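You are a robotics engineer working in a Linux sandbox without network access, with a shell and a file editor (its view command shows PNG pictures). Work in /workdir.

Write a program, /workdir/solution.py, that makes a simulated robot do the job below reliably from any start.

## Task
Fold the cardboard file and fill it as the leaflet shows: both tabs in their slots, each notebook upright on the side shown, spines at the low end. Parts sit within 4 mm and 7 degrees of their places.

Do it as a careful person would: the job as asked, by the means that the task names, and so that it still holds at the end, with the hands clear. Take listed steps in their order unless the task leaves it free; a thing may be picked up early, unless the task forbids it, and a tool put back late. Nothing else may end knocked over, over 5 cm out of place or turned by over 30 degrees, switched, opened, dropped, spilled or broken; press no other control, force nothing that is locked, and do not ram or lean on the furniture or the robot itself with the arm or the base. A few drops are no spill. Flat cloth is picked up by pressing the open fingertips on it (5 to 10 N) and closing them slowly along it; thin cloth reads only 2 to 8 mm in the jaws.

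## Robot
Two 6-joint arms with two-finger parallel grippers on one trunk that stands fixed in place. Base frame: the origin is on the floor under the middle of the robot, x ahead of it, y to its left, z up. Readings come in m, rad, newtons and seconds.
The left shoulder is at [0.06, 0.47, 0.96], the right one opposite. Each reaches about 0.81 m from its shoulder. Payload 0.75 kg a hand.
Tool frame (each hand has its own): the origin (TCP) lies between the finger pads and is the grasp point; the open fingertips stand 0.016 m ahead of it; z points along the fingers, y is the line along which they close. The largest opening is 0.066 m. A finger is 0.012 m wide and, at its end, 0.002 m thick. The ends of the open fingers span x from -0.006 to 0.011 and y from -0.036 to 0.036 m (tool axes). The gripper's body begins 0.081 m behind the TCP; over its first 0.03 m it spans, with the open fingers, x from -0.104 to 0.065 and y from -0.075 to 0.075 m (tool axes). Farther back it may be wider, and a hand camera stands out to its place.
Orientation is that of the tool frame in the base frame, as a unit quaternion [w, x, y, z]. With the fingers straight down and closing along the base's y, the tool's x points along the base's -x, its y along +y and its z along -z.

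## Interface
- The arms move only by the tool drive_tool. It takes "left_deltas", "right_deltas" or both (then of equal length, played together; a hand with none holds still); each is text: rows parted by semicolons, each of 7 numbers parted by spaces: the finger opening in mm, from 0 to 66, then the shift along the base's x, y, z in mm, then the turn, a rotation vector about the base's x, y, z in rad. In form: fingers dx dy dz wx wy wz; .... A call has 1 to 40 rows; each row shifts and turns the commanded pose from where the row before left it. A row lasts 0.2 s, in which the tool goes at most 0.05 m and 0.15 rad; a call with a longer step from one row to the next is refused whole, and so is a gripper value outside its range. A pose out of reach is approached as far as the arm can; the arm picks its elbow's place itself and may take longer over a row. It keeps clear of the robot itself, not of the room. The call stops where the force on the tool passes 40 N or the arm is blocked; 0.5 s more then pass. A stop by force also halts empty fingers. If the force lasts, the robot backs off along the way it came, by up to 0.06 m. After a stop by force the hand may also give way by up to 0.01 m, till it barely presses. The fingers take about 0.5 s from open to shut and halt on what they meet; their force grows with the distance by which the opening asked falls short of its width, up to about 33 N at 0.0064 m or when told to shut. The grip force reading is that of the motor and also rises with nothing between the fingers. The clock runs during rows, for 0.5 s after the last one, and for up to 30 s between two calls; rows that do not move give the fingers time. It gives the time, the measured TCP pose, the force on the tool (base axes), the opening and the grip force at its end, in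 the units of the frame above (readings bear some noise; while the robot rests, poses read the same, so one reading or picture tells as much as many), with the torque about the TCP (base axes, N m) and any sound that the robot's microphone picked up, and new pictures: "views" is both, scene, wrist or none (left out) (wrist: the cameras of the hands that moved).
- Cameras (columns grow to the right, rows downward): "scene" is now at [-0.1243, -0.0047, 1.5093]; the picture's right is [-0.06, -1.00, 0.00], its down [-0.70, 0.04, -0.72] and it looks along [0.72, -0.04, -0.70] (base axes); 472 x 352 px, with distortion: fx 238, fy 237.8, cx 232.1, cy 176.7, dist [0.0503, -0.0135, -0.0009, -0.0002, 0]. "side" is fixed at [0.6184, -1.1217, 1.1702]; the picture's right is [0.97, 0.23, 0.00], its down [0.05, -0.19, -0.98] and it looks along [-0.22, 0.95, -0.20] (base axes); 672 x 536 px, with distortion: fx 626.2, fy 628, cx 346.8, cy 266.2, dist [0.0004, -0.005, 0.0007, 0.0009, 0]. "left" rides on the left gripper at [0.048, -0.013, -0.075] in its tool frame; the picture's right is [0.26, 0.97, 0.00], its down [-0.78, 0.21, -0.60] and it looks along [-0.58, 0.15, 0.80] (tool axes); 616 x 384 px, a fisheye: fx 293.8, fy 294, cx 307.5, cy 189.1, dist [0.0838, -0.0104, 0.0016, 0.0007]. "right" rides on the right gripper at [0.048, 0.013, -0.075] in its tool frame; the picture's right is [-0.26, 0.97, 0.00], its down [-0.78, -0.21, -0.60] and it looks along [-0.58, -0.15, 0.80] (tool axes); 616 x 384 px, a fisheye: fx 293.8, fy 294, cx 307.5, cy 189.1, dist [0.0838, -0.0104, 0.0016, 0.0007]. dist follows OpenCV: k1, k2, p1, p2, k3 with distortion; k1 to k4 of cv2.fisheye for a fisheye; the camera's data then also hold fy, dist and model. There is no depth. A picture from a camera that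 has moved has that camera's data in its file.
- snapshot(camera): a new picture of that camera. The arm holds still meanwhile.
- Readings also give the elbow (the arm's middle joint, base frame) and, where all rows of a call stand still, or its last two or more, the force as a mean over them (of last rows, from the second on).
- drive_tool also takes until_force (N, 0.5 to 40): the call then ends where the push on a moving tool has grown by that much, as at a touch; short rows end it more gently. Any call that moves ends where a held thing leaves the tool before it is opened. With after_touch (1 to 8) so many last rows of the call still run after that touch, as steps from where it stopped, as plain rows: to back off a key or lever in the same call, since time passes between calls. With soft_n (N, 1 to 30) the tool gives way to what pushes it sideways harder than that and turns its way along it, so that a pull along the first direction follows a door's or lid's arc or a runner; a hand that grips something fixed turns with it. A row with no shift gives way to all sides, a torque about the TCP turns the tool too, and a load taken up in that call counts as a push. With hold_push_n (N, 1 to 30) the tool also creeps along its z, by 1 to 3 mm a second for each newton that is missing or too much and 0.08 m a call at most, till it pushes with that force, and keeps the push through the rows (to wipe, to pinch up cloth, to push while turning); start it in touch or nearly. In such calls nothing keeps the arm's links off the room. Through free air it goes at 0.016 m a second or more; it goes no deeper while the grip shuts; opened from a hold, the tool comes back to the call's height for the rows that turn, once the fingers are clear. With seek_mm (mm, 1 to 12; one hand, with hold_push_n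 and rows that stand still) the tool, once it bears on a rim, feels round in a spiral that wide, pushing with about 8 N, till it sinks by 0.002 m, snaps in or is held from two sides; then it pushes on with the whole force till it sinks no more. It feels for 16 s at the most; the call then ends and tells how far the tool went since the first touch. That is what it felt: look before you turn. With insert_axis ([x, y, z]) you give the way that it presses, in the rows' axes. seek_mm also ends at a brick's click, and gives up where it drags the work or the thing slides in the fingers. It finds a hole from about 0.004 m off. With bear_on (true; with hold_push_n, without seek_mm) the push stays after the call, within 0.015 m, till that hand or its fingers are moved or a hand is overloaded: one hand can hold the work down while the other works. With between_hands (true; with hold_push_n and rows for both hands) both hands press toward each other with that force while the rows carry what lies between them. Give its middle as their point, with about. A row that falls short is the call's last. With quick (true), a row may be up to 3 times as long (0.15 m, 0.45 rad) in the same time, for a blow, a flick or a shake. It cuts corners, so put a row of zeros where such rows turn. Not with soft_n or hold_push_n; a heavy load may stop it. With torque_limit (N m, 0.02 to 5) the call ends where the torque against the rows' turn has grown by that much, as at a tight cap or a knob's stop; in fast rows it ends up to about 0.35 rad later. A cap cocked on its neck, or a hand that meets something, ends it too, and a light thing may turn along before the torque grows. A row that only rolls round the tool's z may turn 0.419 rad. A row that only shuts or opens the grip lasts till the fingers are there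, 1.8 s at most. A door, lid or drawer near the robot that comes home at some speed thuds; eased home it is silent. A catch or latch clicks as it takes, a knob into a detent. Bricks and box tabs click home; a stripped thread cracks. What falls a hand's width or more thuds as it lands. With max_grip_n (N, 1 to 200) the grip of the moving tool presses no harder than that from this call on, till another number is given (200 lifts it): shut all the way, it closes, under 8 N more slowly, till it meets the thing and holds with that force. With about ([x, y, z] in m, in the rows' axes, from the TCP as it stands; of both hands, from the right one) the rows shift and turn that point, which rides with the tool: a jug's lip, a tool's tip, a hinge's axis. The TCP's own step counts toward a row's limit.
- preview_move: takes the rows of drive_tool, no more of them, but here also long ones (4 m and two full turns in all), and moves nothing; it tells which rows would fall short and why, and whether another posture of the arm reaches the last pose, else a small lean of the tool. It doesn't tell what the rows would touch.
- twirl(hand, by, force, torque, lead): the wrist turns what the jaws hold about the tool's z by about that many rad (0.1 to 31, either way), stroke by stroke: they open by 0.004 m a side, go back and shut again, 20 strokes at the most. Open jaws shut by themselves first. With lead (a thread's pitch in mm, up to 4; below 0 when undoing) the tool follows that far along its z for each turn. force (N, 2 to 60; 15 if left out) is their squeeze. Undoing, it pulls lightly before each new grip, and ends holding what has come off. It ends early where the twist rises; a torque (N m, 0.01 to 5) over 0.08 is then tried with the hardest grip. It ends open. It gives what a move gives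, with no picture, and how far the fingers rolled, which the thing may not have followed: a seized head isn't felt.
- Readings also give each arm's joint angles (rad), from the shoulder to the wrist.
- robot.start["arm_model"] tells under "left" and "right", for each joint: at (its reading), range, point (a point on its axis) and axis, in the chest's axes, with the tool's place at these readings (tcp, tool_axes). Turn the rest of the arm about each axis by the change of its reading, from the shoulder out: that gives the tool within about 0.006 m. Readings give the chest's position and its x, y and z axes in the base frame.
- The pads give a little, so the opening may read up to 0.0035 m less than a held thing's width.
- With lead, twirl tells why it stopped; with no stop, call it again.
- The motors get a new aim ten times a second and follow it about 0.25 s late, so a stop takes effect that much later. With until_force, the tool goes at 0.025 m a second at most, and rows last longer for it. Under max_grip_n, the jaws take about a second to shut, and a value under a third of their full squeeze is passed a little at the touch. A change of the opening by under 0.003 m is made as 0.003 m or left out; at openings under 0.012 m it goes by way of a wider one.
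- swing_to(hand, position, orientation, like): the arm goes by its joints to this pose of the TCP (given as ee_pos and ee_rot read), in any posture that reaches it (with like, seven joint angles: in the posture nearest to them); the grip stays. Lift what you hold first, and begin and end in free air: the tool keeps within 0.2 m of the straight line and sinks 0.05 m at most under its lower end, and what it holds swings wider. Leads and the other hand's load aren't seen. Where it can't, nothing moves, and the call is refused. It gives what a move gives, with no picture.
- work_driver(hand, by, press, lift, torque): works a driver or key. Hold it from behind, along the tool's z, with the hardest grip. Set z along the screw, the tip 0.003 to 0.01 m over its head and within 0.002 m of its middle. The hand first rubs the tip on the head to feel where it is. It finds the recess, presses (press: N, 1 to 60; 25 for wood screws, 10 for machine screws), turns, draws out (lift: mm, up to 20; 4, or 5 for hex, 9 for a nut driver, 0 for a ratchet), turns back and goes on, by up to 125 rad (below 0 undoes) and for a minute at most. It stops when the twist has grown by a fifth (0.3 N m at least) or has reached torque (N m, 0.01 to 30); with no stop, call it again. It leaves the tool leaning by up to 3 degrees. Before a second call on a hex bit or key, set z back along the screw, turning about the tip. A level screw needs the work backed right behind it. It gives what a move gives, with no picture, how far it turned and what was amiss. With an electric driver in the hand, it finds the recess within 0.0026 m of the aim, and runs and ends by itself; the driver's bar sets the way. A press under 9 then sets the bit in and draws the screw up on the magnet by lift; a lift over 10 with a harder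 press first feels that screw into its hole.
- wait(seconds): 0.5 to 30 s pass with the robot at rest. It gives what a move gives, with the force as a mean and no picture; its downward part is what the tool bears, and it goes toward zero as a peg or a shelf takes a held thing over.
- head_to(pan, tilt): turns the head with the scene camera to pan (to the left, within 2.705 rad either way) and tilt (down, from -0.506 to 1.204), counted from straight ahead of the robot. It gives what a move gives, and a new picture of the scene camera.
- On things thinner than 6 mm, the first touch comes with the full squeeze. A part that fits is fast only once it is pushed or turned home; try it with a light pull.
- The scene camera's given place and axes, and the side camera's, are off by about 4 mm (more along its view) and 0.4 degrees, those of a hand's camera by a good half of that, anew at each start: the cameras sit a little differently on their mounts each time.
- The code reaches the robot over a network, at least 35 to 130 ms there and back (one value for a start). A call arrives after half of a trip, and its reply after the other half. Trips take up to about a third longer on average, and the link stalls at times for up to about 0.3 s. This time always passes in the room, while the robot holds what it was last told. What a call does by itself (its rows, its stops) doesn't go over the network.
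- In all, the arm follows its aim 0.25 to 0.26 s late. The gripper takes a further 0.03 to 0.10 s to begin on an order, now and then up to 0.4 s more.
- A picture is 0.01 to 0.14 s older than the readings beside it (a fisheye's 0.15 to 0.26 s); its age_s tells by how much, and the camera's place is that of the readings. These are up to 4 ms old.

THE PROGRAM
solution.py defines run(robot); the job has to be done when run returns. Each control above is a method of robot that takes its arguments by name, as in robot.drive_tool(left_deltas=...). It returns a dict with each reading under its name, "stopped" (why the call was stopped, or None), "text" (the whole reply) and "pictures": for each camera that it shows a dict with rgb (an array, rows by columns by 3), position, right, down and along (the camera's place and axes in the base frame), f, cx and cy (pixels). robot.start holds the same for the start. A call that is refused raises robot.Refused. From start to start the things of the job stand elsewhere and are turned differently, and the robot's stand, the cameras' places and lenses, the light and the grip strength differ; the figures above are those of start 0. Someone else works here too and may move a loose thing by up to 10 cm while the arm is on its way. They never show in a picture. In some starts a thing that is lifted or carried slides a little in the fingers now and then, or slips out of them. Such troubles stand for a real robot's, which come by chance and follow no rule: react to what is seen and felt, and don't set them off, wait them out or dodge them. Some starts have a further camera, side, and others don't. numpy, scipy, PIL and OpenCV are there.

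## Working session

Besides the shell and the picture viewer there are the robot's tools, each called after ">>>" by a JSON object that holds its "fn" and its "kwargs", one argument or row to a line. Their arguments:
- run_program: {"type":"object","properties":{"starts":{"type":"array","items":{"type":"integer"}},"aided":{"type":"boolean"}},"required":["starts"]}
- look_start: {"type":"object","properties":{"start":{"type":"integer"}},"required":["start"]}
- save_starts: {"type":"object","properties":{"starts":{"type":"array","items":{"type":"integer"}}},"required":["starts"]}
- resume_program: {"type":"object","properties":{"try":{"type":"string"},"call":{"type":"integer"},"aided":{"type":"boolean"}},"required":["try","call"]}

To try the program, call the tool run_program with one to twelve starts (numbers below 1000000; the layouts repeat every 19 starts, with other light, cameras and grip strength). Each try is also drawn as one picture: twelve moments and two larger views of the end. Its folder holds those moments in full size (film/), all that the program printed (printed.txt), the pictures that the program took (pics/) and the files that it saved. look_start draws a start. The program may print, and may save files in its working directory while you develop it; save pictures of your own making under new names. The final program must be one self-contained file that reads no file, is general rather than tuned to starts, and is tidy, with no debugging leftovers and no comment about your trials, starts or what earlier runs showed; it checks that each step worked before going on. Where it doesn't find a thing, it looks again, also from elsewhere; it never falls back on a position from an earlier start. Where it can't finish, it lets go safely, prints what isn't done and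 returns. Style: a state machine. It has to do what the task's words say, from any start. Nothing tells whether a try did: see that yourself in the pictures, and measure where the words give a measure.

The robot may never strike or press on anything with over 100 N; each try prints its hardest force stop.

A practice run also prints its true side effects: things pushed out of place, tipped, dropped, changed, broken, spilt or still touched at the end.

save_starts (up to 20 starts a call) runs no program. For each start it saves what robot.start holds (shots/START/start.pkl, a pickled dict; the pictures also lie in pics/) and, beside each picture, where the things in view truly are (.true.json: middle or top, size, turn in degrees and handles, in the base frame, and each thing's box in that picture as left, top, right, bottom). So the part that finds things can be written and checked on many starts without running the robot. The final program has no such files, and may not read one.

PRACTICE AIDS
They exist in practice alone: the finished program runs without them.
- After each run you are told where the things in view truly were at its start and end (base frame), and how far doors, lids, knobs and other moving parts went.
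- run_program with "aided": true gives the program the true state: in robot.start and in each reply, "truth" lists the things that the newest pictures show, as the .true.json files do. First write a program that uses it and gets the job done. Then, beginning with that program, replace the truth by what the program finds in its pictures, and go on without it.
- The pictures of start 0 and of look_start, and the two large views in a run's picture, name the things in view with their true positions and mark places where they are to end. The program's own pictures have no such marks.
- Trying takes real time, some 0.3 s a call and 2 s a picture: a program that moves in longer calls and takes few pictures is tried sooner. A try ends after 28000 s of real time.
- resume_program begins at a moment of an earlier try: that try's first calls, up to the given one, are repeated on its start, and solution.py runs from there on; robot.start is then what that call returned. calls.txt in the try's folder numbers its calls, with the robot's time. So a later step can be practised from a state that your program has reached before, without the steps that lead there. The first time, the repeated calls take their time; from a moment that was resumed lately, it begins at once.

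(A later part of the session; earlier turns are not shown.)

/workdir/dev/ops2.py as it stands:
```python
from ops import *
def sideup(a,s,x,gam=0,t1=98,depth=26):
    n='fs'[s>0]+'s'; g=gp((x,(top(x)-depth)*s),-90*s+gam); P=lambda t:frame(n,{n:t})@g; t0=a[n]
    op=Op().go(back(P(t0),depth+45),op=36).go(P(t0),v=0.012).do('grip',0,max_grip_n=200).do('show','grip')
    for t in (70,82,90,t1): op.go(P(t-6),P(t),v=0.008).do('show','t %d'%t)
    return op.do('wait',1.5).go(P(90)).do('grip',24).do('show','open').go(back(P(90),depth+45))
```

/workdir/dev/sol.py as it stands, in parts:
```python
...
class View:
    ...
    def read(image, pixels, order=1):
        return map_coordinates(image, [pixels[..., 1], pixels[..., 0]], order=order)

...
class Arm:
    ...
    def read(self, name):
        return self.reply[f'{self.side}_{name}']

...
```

```bash
cd /workdir; cat src/80_job.py dev/spy.py; cat solution.py; cat dev/o; ls dev
```

```text
# ------------------------------------------------------------------ the job

class Job:
    """A state machine: each state is a method that does its part and gives the next state."""

    MOST_TRIES, MOST_TROUBLES = 5, 14

    def __init__(self, robot):
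        self.robot, self.room = robot, Room()
        self.left, self.right = Arm(robot, 'left'), Arm(robot, 'right')
        self.planner = Planner(self.room, self.left, self.right)
        self.chance = np.random.default_rng(0)
        self.working = None
        self.calibrated = False
        self.state = self.expected = None
        self.loaded = []
        self.tries, self.slides, self.troubles = Counter(), 0, 0

    def run(self, state):
        while state:
            try:
                state = state()
            except (Trouble, self.robot.Refused) as trouble:
                print('Trouble:', trouble)
                self.troubles += 1
                state = self.recover if self.troubles <= self.MOST_TROUBLES else None

    # ------------------------------------------------------------- states

    def start(self):
        for arm in (self.left, self.right):
            arm.park()
        return self.survey

    def calibrate(self):
        calibrate(self.use(self.left), self.room, self.state, self.chance, 9, (280, 380))
        calibrate(self.use(self.right), self.room, self.state, self.chance, 6, (300, 500))
        self.calibrated = True
        return self.inspect

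    def inspect(self):
        self.find_file(self.left)
        return self.decide

    def decide(self):
        steps = [fold for fold in FOLDS if not fold.done(self.state)]
        steps += [book for book in BOOKS if book.name not in self.loaded]
        if not steps:
            return self.finish
        step = steps[0]
        if self.tries[step.name] >= self.MOST_TRIES:
            return self.finish
        ease = self.planner.best_ease(step, self.state, self.state[None, :3])[0]
        if ease < EASY - 0.03 and self.slides < 3 and not self.loaded:
            coming = [later for later in steps[:4] if later is not BOOKS[1]]
            found = self.planner.relocation(coming, self.state)
            if found:
                return partial(self.slide, *found)
        self.slides = 0
        return partial(self.fold if isinstance(step, Fold) else self.load, step)

    def slide(self, arm, script):
        self.slides += 1
        self.expected = np.r_[spot_of(on_table(self.state[:3]) @ script.carried[-1]), self.state[3:]]
        self.perform(arm, script)
        return self.inspect

    def fold(self, fold):
        way = self.choose_way(fold)
        self.expected = altered(self.state, fold.result)
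        self.perform(self.left, fold.moves(self.state)[way])
        return self.inspect

    def load(self, book):
        arm = self.use(self.right)
        self.find_books()
        way = ways_to_load(book)[self.choose_way(book)]
        margins = self.planner.book_margins(book, way, self.state[None, :3])[..., 0]
        flip, posture = np.unravel_index(margins.argmax(), margins.shape)
        hold = book_hold(book, *way[0]) @ (FLIP if flip else HERE)
        place = on_table(self.state[:3]) @ book.place
        tips = book_route(book, self.room.books[book.name], place[None], *way[1:])[0] @ hold
        arm.travel(arm.reach.joints(back(tips[0], 75))[posture])
        arm.grip(46, FULL)
        if not arm.move(tips[0], step=8):
            raise Trouble(f'the hand met something over the {book.name} notebook')
        arm.grip(0)
        if abs(arm.width - book.size[1] + 1.5) > 3.5:
            raise Trouble(f'the fingers missed the {book.name} notebook')
        arm.push = 3 * Z
        arm.move(*tips[1:3], step=10)
        arm.move(*tips[3:11])
        arm.move(up(tips[12], 130), step=4)
        arm.move(tips[12], step=7)
        arm.push = np.zeros(3)
        arm.grip(book.size[1] + 8)
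        arm.move(up(tips[12], book.depth + 15), step=8)
        arm.grip(WIDE)
        self.room.put(book, place)
        self.loaded.append(book.name)
        return self.decide

    def recover(self):
        arm = self.working
        if arm:
            arm.push = np.zeros(3)
            arm.grip(WIDE)
            arm.move(back(arm.tip, 40), up(back(arm.tip, 40), 40), step=10)
        return self.inspect if self.calibrated else self.start

    def finish(self):
        self.use(None)

    # ------------------------------------------------------------ helpers

    def use(self, arm):
        """Only one arm is over the table at a time."""
        if self.working not in (None, arm):
            self.working.park()
        self.working = arm
        return arm

    def choose_way(self, step):
        ease = self.planner.ease(step, self.state, self.state[None, :3])[:, 0]
        self.tries[step.name] += 1
        if ease.max() < BARELY:
            raise Trouble(f'no room to {step.name}')
        worth = [min(e, 0.3) - 0.005 * way - 0.06 * self.tries[step.name, way] - (e < BARELY) for way, e in enumerate(ease)]
        way = int(np.argmax(worth))
        self.tries[step.name, way] += 1
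        return way

    def file_views(self, arm, count):
        """Pictures of the file from the places that tell most about it."""
        def slopes(joints):
            view = arm.lens.moved_to(arm.camera(joints))
            edge = contour(self.expected, view.eye)
            shown = view.shows(view.project(edge.points))
            return (state_slopes(self.expected, edge) / view.pixel_size(edge.points)[:, None])[shown] * shown.mean() ** 2 / 3

        things = carry(on_table(self.expected[:3]), shape_of(self.expected))
        candidates = viewpoints(self.use(arm), self.room, things, (280, 400), self.chance, 60)
        views = []
        for joints in most_telling(candidates, slopes, count):
            arm.travel(joints)
            views.append(arm.look())
        return views

    def perform(self, arm, script):
        """Play a script on the file, in the posture that suits it best."""
        frame = on_table(self.state[:3])
        path = frame @ script.path()
        margins = arm.reach.margins(path[None], self.room)[..., 0]
        flip, posture = np.unravel_index(margins.argmax(), margins.shape)
        turned = FLIP if flip else HERE
        self.use(arm).travel(arm.reach.joints(path[0] @ turned)[posture])
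        self.confirm(arm)
        arm.grip(script[0][2]['opening'], FULL)
        engaged = halted = False
        for action, args, options in script:
            if action != 'move':
                getattr(arm, action)(*args)
                engaged = True
                continue
            tips = frame @ np.array(args) @ turned
            first = np.linalg.norm((tips - arm.tip)[:, :3, 3], axis=1).argmin() if halted else 0
            opening = np.broadcast_to(arm.opening if options['opening'] is None else options['opening'], len(tips))[first:]
            halted = not arm.move(*tips[first:], **{**options, 'opening': opening})
            if halted and not engaged:
                raise Trouble('the hand met something on its way to the card')
        arm.grip(WIDE)


def run(robot):
    job = Job(robot)
    job.run(job.start)
"""Development harness: logs, marks for resuming, and the true state."""
import sys,pickle,glob,os,time,traceback,json
sys.path.insert(0,'/workdir/dev')
import sol
from sol import *
np.set_printoptions(precision=1,suppress=True,linewidth=200)
AB={'fs':('side',-1),'ss':('side',1),'fsle':('ear',-1,-1),'fste':('ear',-1,1),'ssle':('ear',1,-1),'sste':('ear',1,1),'tow':('outer',1),'twt':('top',1),'tiw':('inner',1),'low':('outer',-1),'lwt':('top',-1),'liw':('inner',-1)}
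PIV={k:PANELS[n].point for k,n in AB.items()}; PIV.update(fste=(94,-92.8,1.5),sste=(94,92.8,1.5),fsle=(-94,-61.2,1.5),ssle=(-94,61.2,1.5))
def short(name): return ''.join(w[0] for w in name.replace('cardboard file','').split()) if name.startswith('cardboard file') else None
def true_file(th,old):
    st=np.zeros(15) if old is None else old.copy(); t={short(n):x for n,x in th.items() if short(n) is not None}
    for k,n in AB.items():
        if k in t: st[SLOT[n]]=t[k]['now']
    A=[];B=[];U=[];V=[]
    for k,x in t.items():
        if k=='': A.append((0,0,1.5)); B.append(x['centre'])
        elif k in AB: M=panel_frame(AB[k],st); U.append(M[:3,:3]@PANELS[AB[k]].axis); V.append(x['axis']); A.append(carry(M,PIV[k])); B.append(x['pivot'])
    if len(A)<2: return st,99,list(AB)
    A=np.array(A); B=1000*np.array(B); a0,b0=A.mean(0),B.mean(0)
    R=Rotation.align_vectors(np.vstack([B-b0,100*np.array(V)]),np.vstack([A-a0,100*np.array(U)]))[0].as_matrix()
    st[:3]=spot_of(pose(R,b0-R@a0)); return st,np.degrees(np.arccos(min(1,R[2,2]))),[k for k in AB if k not in t]
def text(st,stale=()):
    a=lambda *ks:'/'.join('%.0f%s'%(st[SLOT[AB[k]]]+0.,'?'*(k in stale)) for k in ks).replace('-0','0')
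    return '@%.0f,%.0f,%.0f F %s S %s L %s T %s'%(*st[:3],a('fs','fsle','fste'),a('ss','ssle','sste'),a('low','lwt','liw'),a('tow','twt','tiw'))
class Spy:
    def __init__(s,robot):
        s.r=robot; s.start=robot.start; s.Refused=robot.Refused; s.out=open('out.txt','w',buffering=1); s.truth={t['name']:t for t in robot.start.get('truth',[])}; s.fresh={}; s.notes=[]; s.time=0
    def pr(s,*a): print(*a,file=s.out)
    def __getattr__(s,name):
        def call(**kw):
            try: r=getattr(s.r,name)(**kw)
            except s.Refused as e: s.notes.append('REFUSED %s %s'%(name,str(e)[:90])); raise
            s.time=r.get('time_s',s.time)
            if name in('snapshot','head_to'): t={t['name']:t for t in r.get('truth',[])}; s.truth.update(t); s.fresh.update(t)
            else:
                for l in r['text'].split('\n'):
                    if l.startswith('heard'): s.notes.append(l[7:])
                    elif 'left the tool' in l: s.notes.append('slip')
                    elif l.startswith('stopped'): s.notes.append('STOP '+l.split(':')[1].split('(')[0].strip()[:50])
                    elif 'short' in l and not l.startswith('stops so'): s.notes.append('SHORT '+l[:100])
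            return r
        return call
def pack(v): return dict(lens={k:x for k,x in v.lens.items() if k!='rgb'},png=cv2.imencode('.png',v.rgb)[1],place=v.place)
def unpack(d,side='left'): return View({**d['lens'],'rgb':cv2.imdecode(d['png'],1)},d['place'],free_of_fingers(side) if side else None)
def keep(kind,**d):
    with open('data.pkl','ab') as f: pickle.dump((kind,d),f)
def records(run):
    with open(run+'/data.pkl','rb') as f:
        while True:
            try: yield pickle.load(f)
            except EOFError: return
START=int(os.getcwd().split('start')[-1]) if 'start' in os.getcwd() else None
class Logged(Job):
    true=None; doing='begin'; stop_at=None
    def mark(s):
        d={k:v for k,v in vars(s).items() if k not in('robot','left','right','planner','working')}
        arms={a.side:{k:v for k,v in vars(a).items() if k not in('robot','lens')} for a in(s.left,s.right)}
        for a in arms.values(): a['reply']={k:v for k,v in a['reply'].items() if k!='pictures'}
        pickle.dump((d,arms,s.working and s.working.side,s.robot.truth),open('mark%d.pkl'%s.robot.r._n,'wb'))
    def unmark(s,run,n):
        d,arms,w,s.robot.truth=pickle.load(open('/workdir/runs/%s/mark%d.pkl'%(run,n),'rb')); vars(s).update(d); s.planner=Planner(s.room,s.left,s.right)
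        for a in(s.left,s.right): vars(a).update(arms[a.side])
        s.working=w and getattr(s,w)
    def choose_way(s,step):
        w=super().choose_way(step); s.doing='%s:%d(%.2f)'%(step.name.replace('the ',''),w,s.planner.ease(step,s.state,s.state[None,:3])[w,0]); return w
    def slide(s,arm,script):
        s.doing='slide %s %s'%(arm.side[0],spot_of(on_table(s.state[:3])@script.carried[-1]).round().astype(int)); return super().slide(arm,script)
    def decide(s):
        s.mark(); nxt=super().decide()
        if s.stop_at and s.stop_at(s,nxt): return None
        return nxt
    def recover(s): s.robot.notes.append('RECOVER'); return super().recover()
    def note_truth(s,extra=''):
        r=s.robot
        if r.fresh: s.true,tilt,stale=true_file(r.fresh,s.true); t=text(s.true,stale)+(' TILT %.0f'%tilt if tilt>1.5 else '')
        else: t=''
        r.pr('%4d %-28s %s %s %s'%(r.r._n,s.doing,t,extra,' '.join(r.notes))); r.notes.clear(); s.doing='(look)'
class Aided(Logged):
    def survey(s):
        from pl2 import layout
        from geo import truth
        for pan,tilt in((0.15,0.8),(0.6,0.8),(-0.35,0.8)): r=s.robot.head_to(pan=pan,tilt=tilt); p=r['pictures']['scene']; keep('scene',view=pack(View(p,camera_place(p))),head=(pan,tilt),truth=r['truth'])
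        s.robot.head_to(pan=0.15,tilt=0.8); th={**truth(START%19),**s.robot.truth}; s.true=true_file(th,None)[0]; _,room=layout(START%19,th); vars(s.room).update(vars(room))
        s.state=s.expected=s.true.copy(); return s.calibrate
    def find_file(s,arm):
        s.robot.fresh={}; views=s.file_views(arm,2); doing=s.doing; s.note_truth()
        keep('file',views=[pack(v) for v in views],side=arm.side,before=s.state,expected=s.expected,true=s.true,doing=doing); s.state=s.expected=s.true.copy()
    def confirm(s,arm):
        s.robot.fresh={}; v=arm.look(); t=true_file(s.robot.fresh,s.true)[0]; keep('hover',view=pack(v),side=arm.side,state=s.state,true=t,doing=s.doing)
        if spot_distance(t[:3],s.state[:3])>10: s.robot.notes.append('MOVED'); s.expected=t; raise Trouble('moved')
    def book_views(s):
        arm=s.right; things=np.vstack([carry(s.room.books[b.name],outline_of(b.size)) for b in BOOKS if b.name not in s.loaded] or [carry(s.room.books[b.name],outline_of(b.size)) for b in BOOKS])
        s.robot.fresh={}; views=[]
        for q in viewpoints(s.use(arm),s.room,things,(280,420),s.chance,2): arm.travel(q); views.append(arm.look())
        keep('books',views=[pack(v) for v in views],truth=dict(s.robot.truth),loaded=list(s.loaded))
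    def true_book(s,b): t=s.robot.truth[b.name+' notebook']; return on_table((*1000*np.array(t['centre'][:2]),t['yaw']))@shift(z=1000*t['centre'][2]-b.size[2]/2-TABLE),t['tilt']
    def find_books(s):
        s.book_views()
        for b in BOOKS: s.room.put(b,s.true_book(b)[0])
    def load(s,book):
        nxt=super().load(book); s.robot.fresh={}; s.file_views(s.right,1); s.note_truth(); s.report(); return nxt
    def report(s):
        for b in BOOKS:
            if b.name in s.loaded: F,tilt=s.true_book(b); D=inverse(on_table(s.true[:3]))@F; s.robot.pr('    ',b.name,D[:3,3],'yaw %.0f tilt %.0f'%(spot_of(D)[2],tilt))
def launch(robot,cls,resume=None,first='decide',**attrs):
    spy=Spy(robot); t=time.time()
    if resume: spy.start=pickle.load(open('/workdir/runs/%s/start.pkl'%resume[0],'rb'))
    pickle.dump(dict(spy.start),open('start.pkl','wb')); job=cls(spy)
    if resume: job.unmark(*resume)
    for k,v in attrs.items(): setattr(cls,k,staticmethod(v) if callable(v) else v)
    try: job.run(getattr(job,first) if resume else job.start)
    except Exception: spy.pr(traceback.format_exc()[-900:])
    spy.pr('END',job.doing,' '.join(spy.notes),'sim %.0f real %.0f'%(spy.time,time.time()-t))
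import sys; sys.path.insert(0,'/workdir/dev')
from spy import *
def run(robot): launch(robot,Aided)
#!/bin/bash
n=$(ls -d /workdir/runs/* | tail -1 | xargs basename | cut -d_ -f1); n=${1:-$n}
for d in /workdir/runs/${n}_*; do basename $d; cut -c1-200 $d/out.txt; grep Trouble $d/printed.txt | sort | uniq -c | cut -c1-150; done
__pycache__
a.png
an1.py
an2.py
an3.py
an4.py
blank.py
bot.py
build.py
cal1.pkl
cal1.py
cal2.py
cal3.py
cal4.py
cal5.py
cal6.py
fit0.py
gap1.py
geo.py
leaf.py
lib.py
m_left0.png
m_left1.png
m_scene0.png
m_scene1.png
m_side0.png
m_side1.png
o
ops.py
ops2.py
ops_old.py
p1.txt
p2.txt
pl1.py
pl2.py
plan.py
show.py
sol.py
spy.py
t1.py
top.py
views.py
```

```bash
cd /workdir; dev/o 069 | cut -c1-170; grep -n "def curl" -A32 dev/ops_old.py | cut -c1-260 | head -70; cat dev/gap1.py
```

```text
069_start12
  95 begin                        @368,283,-107 F 0/0/0 S 0/0/0 L 0/0/0 T 0/0/0  
 121 lift first low ear:0(0.49)   @362,264,-106 F 0/28/0 S 0/0/0 L 0/0/0 T 0/0/0  
 150 crease first low ear:0(0.51) @364,264,-106 F 0/75/0 S 0/0/0 L 0/0/0 T 0/0/0  
 176 lift first side:0(0.31)      @363,264,-105 F 23/74/0 S 1/0/0 L 0/0/0? T 0/0/0  
 205 crease first tall ear:6(0.34) @368,261,-106 F 22/74/73 S 0/0/0 L 1/0/0 T 0/0/0  
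 231 lift second low ear:0(0.67)  @364,253,-106 F 22/74/73 S 0/31/0 L 0/0/0 T 0/0/0  
 260 crease second low ear:0(0.51) @367,253,-106 F 22/74/73 S 0/75/0 L 0/0/0 T 0/0/0  
 286 lift second side:0(0.47)     @367,254,-107 F 22/74/73 S 23/75/0 L 1/0/0 T 0/0/0  
 315 crease second tall ear:5(0.28) @357,255,-106 F 22/74/73 S 22/75/73 L 0/0/0 T 0/0/0  
 339 slide l [400 380 -60]        @388,359,-96 F 22/74/73 S 22/75/72 L 0/0/0 T 0/0/0  
 361 slide l [400 380 -60]        @406,377,-92 F 22/74/73 S 22/75/72 L 0/0/0 T 0/0/0  
 385 slide l [400 380 -60]        @410,382,-89 F 22/74/73 S 22/75/72 L 0/0/0 T 0/0/0  
 395 (look)                       @410,382,-89 F 22/74/73 S 22/75/72 L 0/0/0 T 0/0/0  RECOVER
 419 slide l [400 380 -60]        @410,383,-88 F 22/74/73 S 22/75/72 L 0/0/0 T 0/0/0  
 443 slide l [400 380 -60]        @410,384,-86 F 22/74/73 S 22/75/72 L 0/0/0 T 0/0/0  
 467 slide l [400 380 -60]        @408,384,-86 F 22/74/73 S 22/75/72 L 0/0/0 T 0/0/0  
 479 (look)                       @408,384,-86 F 22/74/73 S 22/75/72 L 0/0/0 T 0/0/0  RECOVER
 503 slide l [400 380 -60]        @409,384,-85 F 22/74/73 S 22/75/72 L 0/0/0 T 0/0/0  
 527 slide l [400 380 -60]        @410,385,-84 F 22/74/73 S 22/75/72 L 0/0/0 T 0/0/0  
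 551 slide l [400 380 -60]        @409,385,-84 F 22/74/73 S 22/75/72 L 0/0/0 T 0/0/0  
 563 (look)                       @409,385,-84 F 22/74/73 S 22/75/72 L 0/0/0 T 0/0/0  RECOVER
 587 slide l [400 380 -60]        @410,385,-83 F 22/74/73 S 22/75/72 L 0/0/0 T 0/0/0  
 611 slide l [400 380 -60]        @410,385,-83 F 22/74/73 S 22/75/72 L 0/0/0 T 0/0/0  
 635 slide l [400 380 -60]        @410,385,-83 F 22/74/73 S 22/75/72 L 0/0/0 T 0/0/0  
 647 (look)                       @410,385,-83 F 22/74/73 S 22/75/72 L 0/0/0 T 0/0/0  RECOVER
 671 slide l [400 380 -60]        @409,385,-83 F 22/74/73 S 22/75/72 L 0/0/0 T 0/0/0  
 695 slide l [400 380 -60]        @409,385,-83 F 22/74/73 S 22/75/72 L 0/0/0 T 0/0/0  
 719 slide l [400 380 -60]        @410,385,-83 F 22/74/73 S 22/75/72 L 0/0/0 T 0/0/0  
 730 (look)                       @410,385,-83 F 22/74/73 S 22/75/72 L 0/0/0 T 0/0/0  RECOVER
END (look)  sim 1142 real 1326
      5 Trouble: no room to fold the first side
069_start17
  95 begin                        @475,315,-85 F 0/0/0 S 0/0/0 L 0/0/0 T 0/0/0  
 121 lift first low ear:0(0.60)   @476,309,-84 F 0/31/0 S 0/0/0 L 0/0/0 T 0/0/0  
 150 crease first low ear:0(0.56) @475,309,-84 F 0/75/0 S 0/0/0 L 0/0/0 T 0/0/0?  
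 176 lift first side:1(0.30)      @474,309,-85 F 24/73/0 S 1/0/0 L 0/0/0 T 0/0/0  
 203 crease first tall ear:4(0.41) @481,307,-86 F 22/73/73 S 0/0/0 L 1/0/0 T 0/0/0  
 229 lift second low ear:0(0.47)  @481,301,-86 F 22/73/73 S 0/30/0 L 0/0/0 T 0/0/0  
 258 crease second low ear:2(0.41) @480,301,-86 F 22/73/73 S 0/75/0 L 0/0/0 T 0/0/0  
 284 lift second side:1(0.30)     @481,301,-86 F 22/73/73 S 24/74/0 L 1/0/0 T 0/0/0  
 308 slide l [400 420 -60]        @403,401,-77 F 22/73/73 S 23/74/0 L 0/0/0 T 0/0/0  
 337 crease second tall ear:4(0.27) @397,399,-76 F 22/73/73 S 22/74/73 L 0/0/0 T 0/0/0  
 361 slide l [420 400 -60]        @419,401,-69 F 22/73/73 S 22/74/72 L 0/0/0 T 0/0/0  
 390 fold first side:3(0.31)      @422,402,-68 F 51/73/72 S 22/74/72 L 0/0/0 T 0/0/0  
 419 fold second side:6(0.32)     @425,401,-69 F 50/73/72 S 50/73/72 L 0/0/0 T 0/0/0  
 442 raise tall wall:7(0.29)      @427,378,-69 F 48/73/72 S 49/74/72 L 0/0/0 T 17/0/0  
 467 raise tall wall:9(0.38)      @425,386,-72 F 48/73/73 S 49/74/72 L 0/0/0 T 38/0/1  
 492 raise low wall:2(0.57)       @417,416,-59 F 47/73/56 S 48/74/72 L 36/0/0 T 24/0/0  STOP the force on the tool passed its limit at 41 N
 519 crease first tall ear:0(0.37) @418,415,-60 F 46/73/77 S 48/74/72 L 35/0/0 T 24/0/0  
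 544 raise tall wall:11(0.48)     @417,442,-68 F 46/73/77 S 47/74/72 L 33/0/0 T 38/1/0  
 569 curl low wall:0(0.69)        @437,387,-69 F 39/66/77 S 39/67/72 L 12/20/69 T 35/0/0  
 596 fold first side:1(0.62)      @435,389,-69 F 52/64/74 S 41/67/72 L 12/20/69 T 8/0/0  
 621 raise tall wall:6(0.32)      @451,375,-72 F 49/64/74 S 41/67/72 L 13/20/69 T 15/0/0  STOP the force on the tool passed its limit at 42 N
 646 raise tall wall:10(0.47)     @456,356,-74 F 49/73/74 S 42/67/72 L 14/20/69 T 14/0/0  STOP the force on the tool passed its limit at 43 N
END (look)  sim 1006 real 1211
96:def curl(a,e,lean=118,end=235,p0=None,p1=None,h1=88):
97-    n='lt'[e>0]; h=np.array([a.get(n+k,0) for k in ('ow','wt','iw')]); s=48 if e>0 else 40; d0=sum(h); p0=max(d0,50) if p0 is None else p0; p1=min(145,p0+118-d0) if p1 is None else p1; d1=d0+p1-p0
98-    def P(h,pitch): x,z=chainxz(e,*h,s)-(6*cs(pitch) if sum(h)>10 else 0); return xz(e,x,z,pitch)
99-    op=Op().go(back(P(h,p0),70),op=66).go(back(P(h,p0),12)).go(P(h,p0),v=0.006).do('grip',0,max_grip_n=22).do('show','pinched')
100-    H=lambda d:np.array([min(d-2*min(d/5,12),h1),*[(d-min(d-2*min(d/5,12),h1))/2]*2])
101-    for ts in ((.15,.3,.45,.6),(.7,.8),(.9,1)): op.go(*[up(P(H(d0+(d1-d0)*t),p0+(p1-p0)*t),4) for t in ts]).do('show','bent')
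102-    op.do('grip',0,max_grip_n=12); mid=lambda d:(92,d-92-min(10,(d-92)/2),min(10,(d-92)/2))
103-    op.go(P(mid(d1+12),p1)).do('show','in').go(*[P(mid(d),p) for d,p in zip(np.linspace(d1+12,180,4)[1:],np.linspace(p1,lean,4)[1:])],v=0.012).do('show','level')
104-    op.go(*[P(mid(d),lean) for d in np.linspace(180,end,5)[1:]],v=0.012).do('show','curled').do('wait',1.5).do('grip',66)
105-    return op.go(P(mid(215),lean),P(mid(180),lean),P(mid(150),lean),up(back(P(mid(150),lean),40),20))
106-def pinch(a,e,drag=25):
107-    n='lt'[e>0]; h=[a.get(n+k,0) for k in ('ow','wt','iw')]; L=122.4 if e>0 else 59.6; d=50 if e>0 else 36; w=d+14; xa,za=chainxz(e,h[0],0,0,-6.9)
108-    P=lambda x,z,w=w:xz(e,x+14-w/2,z,90,None); x1=97-drag; S=74 if e>0 else 46; f0=np.degrees(np.arccos((w-11)/S)); fs=np.linspace(f0,88,9); ws=S*np.cos(np.radians(fs))+11; zs=L-4-S*np.sin(np.radians(fs))
109-    op=Op().go(P(xa,za+d+45),op=w).do('grip',w,max_grip_n=200).go(P(xa,za-0.15*d),v=0.01).do('show','down').go(P(x1,L-0.5*d),v=0.01).do('show','dragged').go(P(x1,zs[0]),v=0.008).do('show','deep')
110-    for k in (slice(1,4),slice(4,7),slice(7,9)): op.go(*[P(x1-10*(w-o)/w,z,o) for o,z in zip(ws[k],zs[k])],op=ws[k],v=1).do('show','closing')
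111-    return op.do('grip',0).do('show','shut').do('grip',30).go(P(x1-2,zs[-1],30),P(x1-2,L+30,30))
112-if __name__=='__main__':
113-    a=dict(fs=22,ss=22,fsle=28,ssle=28); ops={}
114-    for s in (1,-1):
115-        ops['hook%d'%s]=hook(s); ops['roll%d'%s]=rollside(dict(),s)
116-        for e in (-1,1): ops['ear%d %d'%(s,e)]=ear(a,s,e)
117-        for x in (-50,70):
118-            for g in (-20,0,20):
119-              for t0 in (60,70): ops['side%d %d %d %d'%(s,x,g,t0)]=side(a,s,x,-90*s+g,t0=t0)
120-    Ws=GRID[room(GRID,a,OBS5)>0.025]; print(len(Ws)); S={}
121-    for k,op in ops.items():
122-        s=fit('left',Ws,op,OBS5).max((0,1)); S[k]=s; print(k,(s>0.22).sum(),round(s.max(),2),xyt(Ws[s.argmax()]),np.round(fit('left',place(.38,.29,-90)[None],op,OBS5).max(),2))
from cal1 import *
st=np.zeros(15)
for i,f in enumerate(FOLDS):
    fr=panel_frames(st); P=each(fr[EDGE_PANEL],EDGE_POINTS)-TABLE*Z; txt=''
    moved=[n for n in PANELS if any(k in lineage(n) for k in f.result)] if 'raise' not in f.name else []
    keep=~np.isin(EDGE_PANEL,[NUMBER[n] for n in moved])
    for k,m in enumerate(f.moves(st)[:6]):
        path=m.path()
        if 'raise' in f.name: path=path[:3]
        g=[]
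        for T in (HERE,FLIP):
            d=np.linalg.norm(carry(path@T,GRIPPER[:,:3])[:,:,None]-P[keep],axis=-1)-GRIPPER[:,3:]
            j=np.unravel_index(d.argmin(),d.shape); g.append('%.0f'%d.min()+('b%d%s'%(j[1],''.join(map(str,list(PANELS)[EDGE_PANEL[keep][j[2]]]))) if d.min()<12 else ''))
        txt+=' | '+','.join(g)
    print(i,f.name,txt); st=altered(st,f.result)
```

```bash
cd /workdir; grep -n "def \(handle\|carry\|drag\|slide\|reloc\|shove\|tipup\|tip\)[a-z_0-9]*" -A9 dev/ops.py dev/ops2.py dev/plan.py dev/blank.py | cut -c1-250 | head -60; cat dev/pl2.py | cut -c1-220; cat dev/build.py
```

```text
from cal1 import *
from geo import truth
LEAF={2:(.68,.27,-91),4:(.66,.2,-89),5:(.715,.017,-100),6:(.7,.26,-88),10:(.79,.25,-97),12:(.72,.22,-88),13:(.68,.38,-50),17:(.74,.26,-89)}
def layout(s,th=None):
    th=th or truth(s); room=Room(); t=th.get('file leaflet'); x,y,a=(*t['centre'][:2],t['yaw']) if t else LEAF[s]
    room.things['leaflet']=(on_table((1000*x,1000*y,a))@shift(0,-26,133)@hinge((0,0,0),X,-28),np.array([210,8,150]))
    for b in BOOKS: t=th[b.name+' notebook']; room.put(b,on_table((*1000*np.array(t['centre'][:2]),t['yaw']))@shift(z=10))
    room.things['rack']=standing(room.books['orange']@shift(0,-36,-10),RACK)
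    P=grid(np.arange(90)*10+100,np.arange(140)*10-600).reshape(90,140,2)
    room.bare=((P-(170,0))@unit([400,430])>0)&((P-(420,620))@unit([400,-300])>-150) if s in (0,1,8,9,13,14,16) else (P[...,0]>(270 if s in (10,17) else 215))&(P[...,1]<640)
    return true_state(th),room
class A:
    def __init__(s,h): s.side=h; s.reach=Reach(h)
if __name__=='__main__':
  for s in map(int,sys.argv[1:]):
    st,room=layout(s); P=Planner(room,A('left'),A('right')); txt='START %d %s:'%(s,st[:3].round()); t=time.time(); steps=FOLDS+list(BOOKS)
    for i,f in enumerate(steps):
        for hop in range(3):
            e=P.ease(f,st,st[None,:3])[:,0]
            if e.max()>EASY: break
            r=P.relocation(steps[i:i+4],st)
            if r is None: break
            st=st.copy(); st[:3]=spot_of(on_table(st[:3])@r[1].carried[-1]); txt+=' >%s%s'%(r[0].side[0],st[:3].round().astype(int))
        k=(np.minimum(e,.3)-.01*np.arange(len(e))).argmax(); txt+=' %d:%d%s'%(i,k,'' if e[k]>EASY else '(%.2f!)'%e[k])
        if isinstance(f,Fold): st=altered(st,f.result)
        else: room.put(f,on_table(st[:3])@f.place)
    print(txt,'%.0fs'%(time.time()-t),flush=True)
import glob
open('/workdir/dev/sol.py','w').write(''.join(open(f).read() for f in sorted(glob.glob('/workdir/src/*.py'))).rstrip()+'\n')
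```

```bash
cd /workdir; grep -n "^def \|^class " dev/ops.py dev/ops2.py dev/plan.py dev/blank.py dev/ops_old.py | cut -c1-110 | head -70; grep -n "188" dev/*.py | cut -c1-300 | head
```

```text
dev/ops.py:3:def cs(e): return np.array([np.cos(np.radians(e)),np.sin(np.radians(e))])
dev/ops.py:4:def gp(q,gam): return G((*q,1.5),(*cs(gam),0))
dev/ops.py:5:class Op(list):
dev/ops.py:10:def fit(h,Ws,op,obs):
dev/ops.py:15:def raised(h,q,z=1.2):
dev/ops.py:19:def transit(A,q):
dev/ops.py:21:def play(b,F,op,obs=OBS5,verbose=True):
dev/ops.py:33:def bring(b,F,a,W,obs=OBS5):
dev/ops.py:42:def perform(b,F,a,make,obs=OBS5,need=0.2,verbose=True):
dev/ops.py:53:def hook(s,e1=55,press=20,grip=12,gap=6,dz=1.5):
dev/ops.py:58:def rollside(a,s,r1=58,lean=12,skew=15):
dev/ops.py:63:def take(a,name,edge,gam,t0,w=24,depth=20,zmin=3,nip=12):
dev/ops.py:73:def fold(a,name,edge,gam,t0,t1,depth=20,then=None):
dev/ops.py:78:def ear(a,s,e,t1=100,t0=45,skew=20):
dev/ops.py:81:def side(a,s,x,gam,t1=110,then=None,t0=62):
dev/ops.py:83:def side(a,s,x,gam,t1=104,t0=58,lead=6):
dev/ops.py:88:def top(x): return min(152.7,89.3+(x+94)*63.4/152.5)
dev/ops.py:89:def pitch(a,s,e,x,gam,p1=100,depth=24,t=None):
dev/ops.py:94:def xz(e,x,z,pitch,y=(0,1,0)):
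dev/ops.py:97:def chainxz(e,h1,h2,h3,s):
dev/ops.py:99:def crease(a,e,skew=0,d1=140,depth=28):
dev/ops.py:106:def curl(a,e,lean=118,grip=12,sink=14,p0=None):
dev/ops.py:119:def tallcurl(a,p0=70,turn=78,lean=118,sink=16):
dev/ops.py:131:def straddle(a,e,w,p0,drag=15):
dev/ops.py:139:def lowpinch(a,p0=55,w=42):
dev/ops.py:145:def tallpinch(a,p0=65,w=62,lean=4):
dev/ops2.py:2:def sideup(a,s,x,gam=0,t1=98,depth=26):
dev/plan.py:2:def vik(h,M):
dev/plan.py:11:def boxd(P,B,half):
dev/plan.py:15:def score(h,M,obs):
dev/plan.py:24:def outline(a): return np.array([pt(frame(k,a),(*p,1.5)) for k,v in PAN.items() for p in v[3]])
dev/plan.py:25:def room(W,a,obs):
dev/plan.py:30:def best_place(goals,a,obs=OBS5,h='left',F=None):
dev/plan.py:35:def begin(b,A,goals,obs=OBS5):
dev/plan.py:39:def xyt(W): return np.round([W[0,3],W[1,3],np.degrees(np.arctan2(W[1,0],W[0,0]))],2)
dev/plan.py:40:def grasp_path(name,a,q,gam,t0,t1,edge=None):
dev/plan.py:49:def marg(h,goals,obs=OBS5):
dev/plan.py:51:def foldop(b,name,F,a,q,gam,t0,t1,W=None,W2=None,rel=None,op=26,lift=True,hold=2):
dev/plan.py:65:def flatten(b,F,X0,half=28):
dev/plan.py:69:def jaw(F,a,c):
dev/plan.py:72:def hook(b,F,H,u,r,d,es,press=18,grip=12,gap=5,zb=0.3):
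dev/plan.py:84:def hook(b,F,H,u,r,d,es,press=24,sq=4,gap=5,zb=0.0,verbose=True):
dev/plan.py:95:def hook(b,F,H,u,r,d,e1,press=24,grip=14,gap=5,zb=0.0,w=0.05):
dev/plan.py:106:def hook(b,F,H,u,r,d,es,press=24,grip=14,gap=5,zb=0.0,verbose=True):
dev/plan.py:118:def earop(b,F,name,press=24,grip=14,d=28,gap=7,verbose=True):
dev/blank.py:3:def strip(x0,x1,w0,w1): return [(x0,-w0),(x1,-w1),(x1,w1),(x0,w0)]
dev/blank.py:14:def frame(name,ang):
dev/blank.py:19:def state(b,cam='side'):
dev/blank.py:39:def G(p,z,y=(0,0,1),tip=0.016): return tool(np.eye(4),p,z,y,(0,0,tip))
dev/blank.py:40:def show(b,tag):
dev/blank.py:42:def start(b,A,goals,flips=(0,1),up=0.0):
dev/blank.py:46:def back(M,d): return M@T(p=(0,0,-d/1000))
dev/blank.py:47:def up(M,d): return T(p=(0,0,d/1000))@M
dev/blank.py:48:def place(x,y,yaw): return T(Rz(np.radians(yaw)),(x,y,0.74))
dev/blank.py:49:def under(M,q,op,z=4.0):
dev/blank.py:52:def ear(b,name,F,a,W,q,gam,t0=40,t1=135,W2=None):
dev/ops_old.py:3:def cs(e): return np.array([np.cos(np.radians(e)),np.sin(np.radians(e))])
dev/ops_old.py:4:def gp(q,gam): return G((*q,1.5),(*cs(gam),0))
dev/ops_old.py:5:class Op(list):
dev/ops_old.py:10:def fit(h,Ws,op,obs):
dev/ops_old.py:15:def raised(h,q,z=1.2):
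dev/ops_old.py:19:def transit(A,q):
dev/ops_old.py:21:def play(b,F,op,obs=OBS5,verbose=True):
dev/ops_old.py:33:def bring(b,F,a,W,obs=OBS5):
dev/ops_old.py:39:def perform(b,F,a,make,obs=OBS5,need=0.2,verbose=True):
dev/ops_old.py:50:def hook(s,e1=55,press=20,grip=12,gap=6,dz=1.5):
dev/ops_old.py:55:def rollside(a,s,r1=58,lean=12,skew=15):
dev/ops_old.py:60:def take(a,name,edge,gam,t0,w=24,depth=20,zmin=3,nip=12):
dev/ops_old.py:70:def fold(a,name,edge,gam,t0,t1,depth=20,then=None):
dev/ops_old.py:75:def ear(a,s,e,t1=100,t0=45,skew=20):
```

```bash
cd /workdir; sed -n '33,41p;89,93p;106,130p' dev/ops.py | cut -c1-330; sed -n 1,30p dev/cal1.py | cut -c1-200
```

```text
def bring(b,F,a,W,obs=OBS5):
    D=inv(F)@W; ops=[]
    for x in [x for x,n in ((-185,'l'),(260,'t')) if abs(a.get(n+'ow',0))+abs(a.get(n+'wt',0))<12]:
        P=lambda z:tool(I4,(x,0,z),(0,0,-1),(0,1,0))
        ops.append(Op().go(P(70),op=66).go(P(12)).go(P(1),v=0.004).do('grip',0,max_grip_n=22).go(P(5),*[up(interp(I4,D,t)@P(5),0) for t in (.25,.5,.75,1)],D@P(2),v=0.015,w=0.08).do('grip',66).go(D@P(70)))
    if a.get('low',0)>75 and a.get('liw',0)>80:
        x=-97.2-40*cs(a['low'])[0]+3.4; P=lambda z:tool(I4,(x,0,z),(0,0,-1),(1,0,0))
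        ops.append(Op().go(P(110),op=40).go(P(30),v=0.012).do('grip',0,max_grip_n=200).go(*[interp(I4,D,t)@P(30) for t in (.25,.5,.75,1)],v=0.015,w=0.08).do('grip',40).go(D@P(110)))
    return play(b,F,max(ops,key=lambda op:min(fit('left',F[None],op,obs).max(),0.3)),obs)
def pitch(a,s,e,x,gam,p1=100,depth=24,t=None):
    n='fs'[s>0]+'s'; t=a[n] if t is None else t; g=gp((x,(top(x)-depth)*s),-90*s+gam*s*e)
    P=lambda p,t=t:hinge((97.3*e,0,0),(0,e,0),p)@frame(n,{n:t})@g; P0=P(0,a[n])
    return (Op().go(back(P0,depth+50),op=36).go(P0,v=0.012).do('grip',0,max_grip_n=200).do('show','grip').go(*[P(p) for p in np.linspace(0,p1/2,4)]).do('show','half').go(*[P(p) for p in np.linspace(p1/2,p1,4)])
       .do('show','pitched').do('wait',1.5).go(*[P(p) for p in np.linspace(p1,0,7)],P0).do('grip',36).go(back(P0,depth+50)))
def curl(a,e,lean=118,grip=12,sink=14,p0=None):
    n='lt'[e>0]; h=np.array([a.get(n+k,0) for k in ('ow','wt','iw')]); s=98 if e>0 else 38; d0=sum(h); p0=np.clip(d0-20,45,90) if p0 is None else p0
    def P(h,pitch,drag=0): x,z=chainxz(e,*h,s); return xz(e,x-drag,z,pitch)
    op=Op().go(back(P(h,p0),70),op=66).go(P(h,p0),v=0.008).do('grip',0,max_grip_n=grip).do('show','pinched')
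    mid=lambda d:(90,8,d-98); d1=max(150,d0+35); H=np.array(mid(d1)); drag=lambda d:15+(d-150)*0.3
    op.go(*[P(h+(H-h)*t,p0+(lean-p0)*t,drag(d1)*t) for t in np.linspace(0,1,6)[1:]]).do('show','bent')
    op.go(*[P(mid(d),lean,drag(d)) for d in np.linspace(d1,225,7)[1:]],v=0.015).do('show','curl').do('grip',0,max_grip_n=28)
    x,z0=chainxz(e,*mid(225),s); x-=drag(225); z1=chainxz(e,92,85,76,s)[1]
    for t in (.5,1): op.go(xz(e,x+(10 if e>0 else 0)*t,z0+(z1-z0)*t,lean),v=0.006).do('show','pull')
    x+=10 if e>0 else 0
    for t in (.5,1): op.go(xz(e,x,z1-sink*t,lean),v=0.003).do('show','sink')
    op.do('wait',1.5).go(xz(e,x,z1,lean)).do('grip',66)
    return op.go(xz(e,x-15,z1+25,lean),xz(e,x-15,z1+s+60,lean))
def tallcurl(a,p0=70,turn=78,lean=118,sink=16):
    e=1; h=np.array([a.get('t'+k,0) for k in ('ow','wt','iw')]); s=98; d0=sum(h); d1=d0+turn
    def P(h,pitch,drag=0): x,z=chainxz(e,*h,s); return xz(e,x-drag,z,pitch)
    op=Op().go(back(P(h,p0),70),op=66).go(P(h,p0),v=0.008).do('grip',0,max_grip_n=28).do('show','pinched')
    H=np.array([h[0]+0.38*turn,10,d1-h[0]-0.38*turn-10])
    for ts in ((.25,.5),(.75,1)): op.go(*[P(h+(H-h)*t,p0+turn*t,8*t) for t in ts]).do('show','bent')
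    op.do('grip',0,max_grip_n=12); mid=lambda d:(94,14,d-108)
    op.go(P(mid(195),p0+turn),v=0.015).go(P(mid(210),(p0+turn+lean)/2),P(mid(225),lean),v=0.015).do('show','curl').go(P(mid(238),lean),P(mid(250),lean),v=0.01).do('show','250').do('grip',0,max_grip_n=28)
    op.go(P((94,18,148),lean),v=0.005).do('show','260'); x2,z1=chainxz(e,94,65,105,s)
    for t in (0,.5,1): op.go(xz(e,x2,z1-sink*t,lean),v=0.003).do('show','sink')
    op.do('wait',1.5).go(xz(e,x2,z1,lean)).do('grip',66)
    return op.go(xz(e,x2-30,z1+15,lean),xz(e,x2-70,z1+80,lean),xz(e,x2-70,z1+170,lean))
import sys,pickle,time; sys.path.insert(0,'/workdir/dev')
from sol import *
from fit0 import file_true
np.set_printoptions(precision=2,suppress=True,linewidth=200)
def reading(r,h):
    q=r[h+'_ee_rot']; return pose(Rotation.from_quat([*q[1:],q[0]]).as_matrix(),1000*np.array(r[h+'_ee_pos']))
def true_state(th):
    F=file_true(th); F[:3,3]*=1000; return np.r_[spot_of(F),np.zeros(12)]
def strength(v,edge,offs,d=1.0):
    a,b=v.profiles(edge,offs-d),v.profiles(edge,offs+d); F=v.light+1.5*v.warmth
    return v.read(F,a)-v.read(F,b),v.shows(a).all(1)&v.shows(b).all(1)
def measure(v,edge,R):
    offs=np.arange(-R,R+.01,.25); g,ok=strength(v,edge,offs); k=g.argmax(1); ok&=(g.max(1)>0.06)&(k>0)&(k<len(offs)-1)
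    return offs[k],ok
def cam_slopes(v,e): return -np.hstack([e.across@v.place[:3,:3],turning(e,v.place[:3,:3].T,v.eye)])
def robust(J,r,prior,x0,c):
    x=np.zeros(J.shape[1])
    for i in range(6):
        w=1/(1+((r-J@x)/c)**2); x=np.linalg.solve(J.T@(J*w[:,None])+np.diag(prior**-2.),J.T@(w*r)-x0/prior**2)
    return x
def align(v,state):
    e=contour(state,v.eye); P,N=e.points[::3],e.across[::3]; F=gaussian_filter(v.light+1.5*v.warmth,1.3); c=np.r_[state[:2],0]
    g=grid(np.arange(-45,46,5),np.arange(-45,46,5),np.arange(-7.5,8,1.5)); M=shift(*c)@pose(rotation(np.radians(g[:,2:])*Z),g*[1,1,0])@shift(*-c)
    a,b=v.project(carry(M,P-5*N)),v.project(carry(M,P+5*N)); s=(np.clip(v.read(F,a)-v.read(F,b),-.3,.3)*v.shows(a)*v.shows(b)).sum(1)
    v.place=inverse(M[s.argmax()])@v.place
    for R in (10,6,4,3,3):
        e=contour(state,v.eye); r,ok=measure(v,e,R); px=v.pixel_size(e.points)[:,None]
        v.place=v.place@twist(robust((cam_slopes(v,e)/px)[ok],r[ok],np.array([10]*3+[.03]*3),0,max(.5,R/6)))
    e=contour(state,v.eye); r,ok=measure(v,e,3); return e,r,ok
def draw(v,state,sc=2):
```

```bash
cd /workdir; sed -n '96,125p' runs/069_start17/calls.txt | cut -c1-110; python3 - <<'E'
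import re,collections
L=open('/workdir/runs/069_start17/calls.txt').read().split('\n')
print(L[0][:200])
E
```

```text
96 134.1 s swing_to
97 135.5 s swing_to
98 136.6 s wait
99 136.7 s snapshot
100 137.5 s drive_tool
101 138.3 s drive_tool
102 139.5 s drive_tool
103 141.0 s drive_tool
104 142.4 s drive_tool
105 148.0 s drive_tool
106 151.0 s drive_tool
107 153.1 s wait
108 153.9 s drive_tool
109 155.3 s drive_tool
110 156.3 s drive_tool
111 159.3 s swing_to
112 161.4 s swing_to
113 162.6 s swing_to
114 163.7 s wait
115 163.8 s snapshot
116 165.1 s swing_to
117 167.2 s swing_to
118 168.2 s swing_to
119 169.2 s wait
120 169.3 s snapshot
121 170.4 s swing_to
122 172.8 s swing_to
123 174.1 s swing_to
124 175.2 s wait
125 175.3 s snapshot
1 1.0 s swing_to
```

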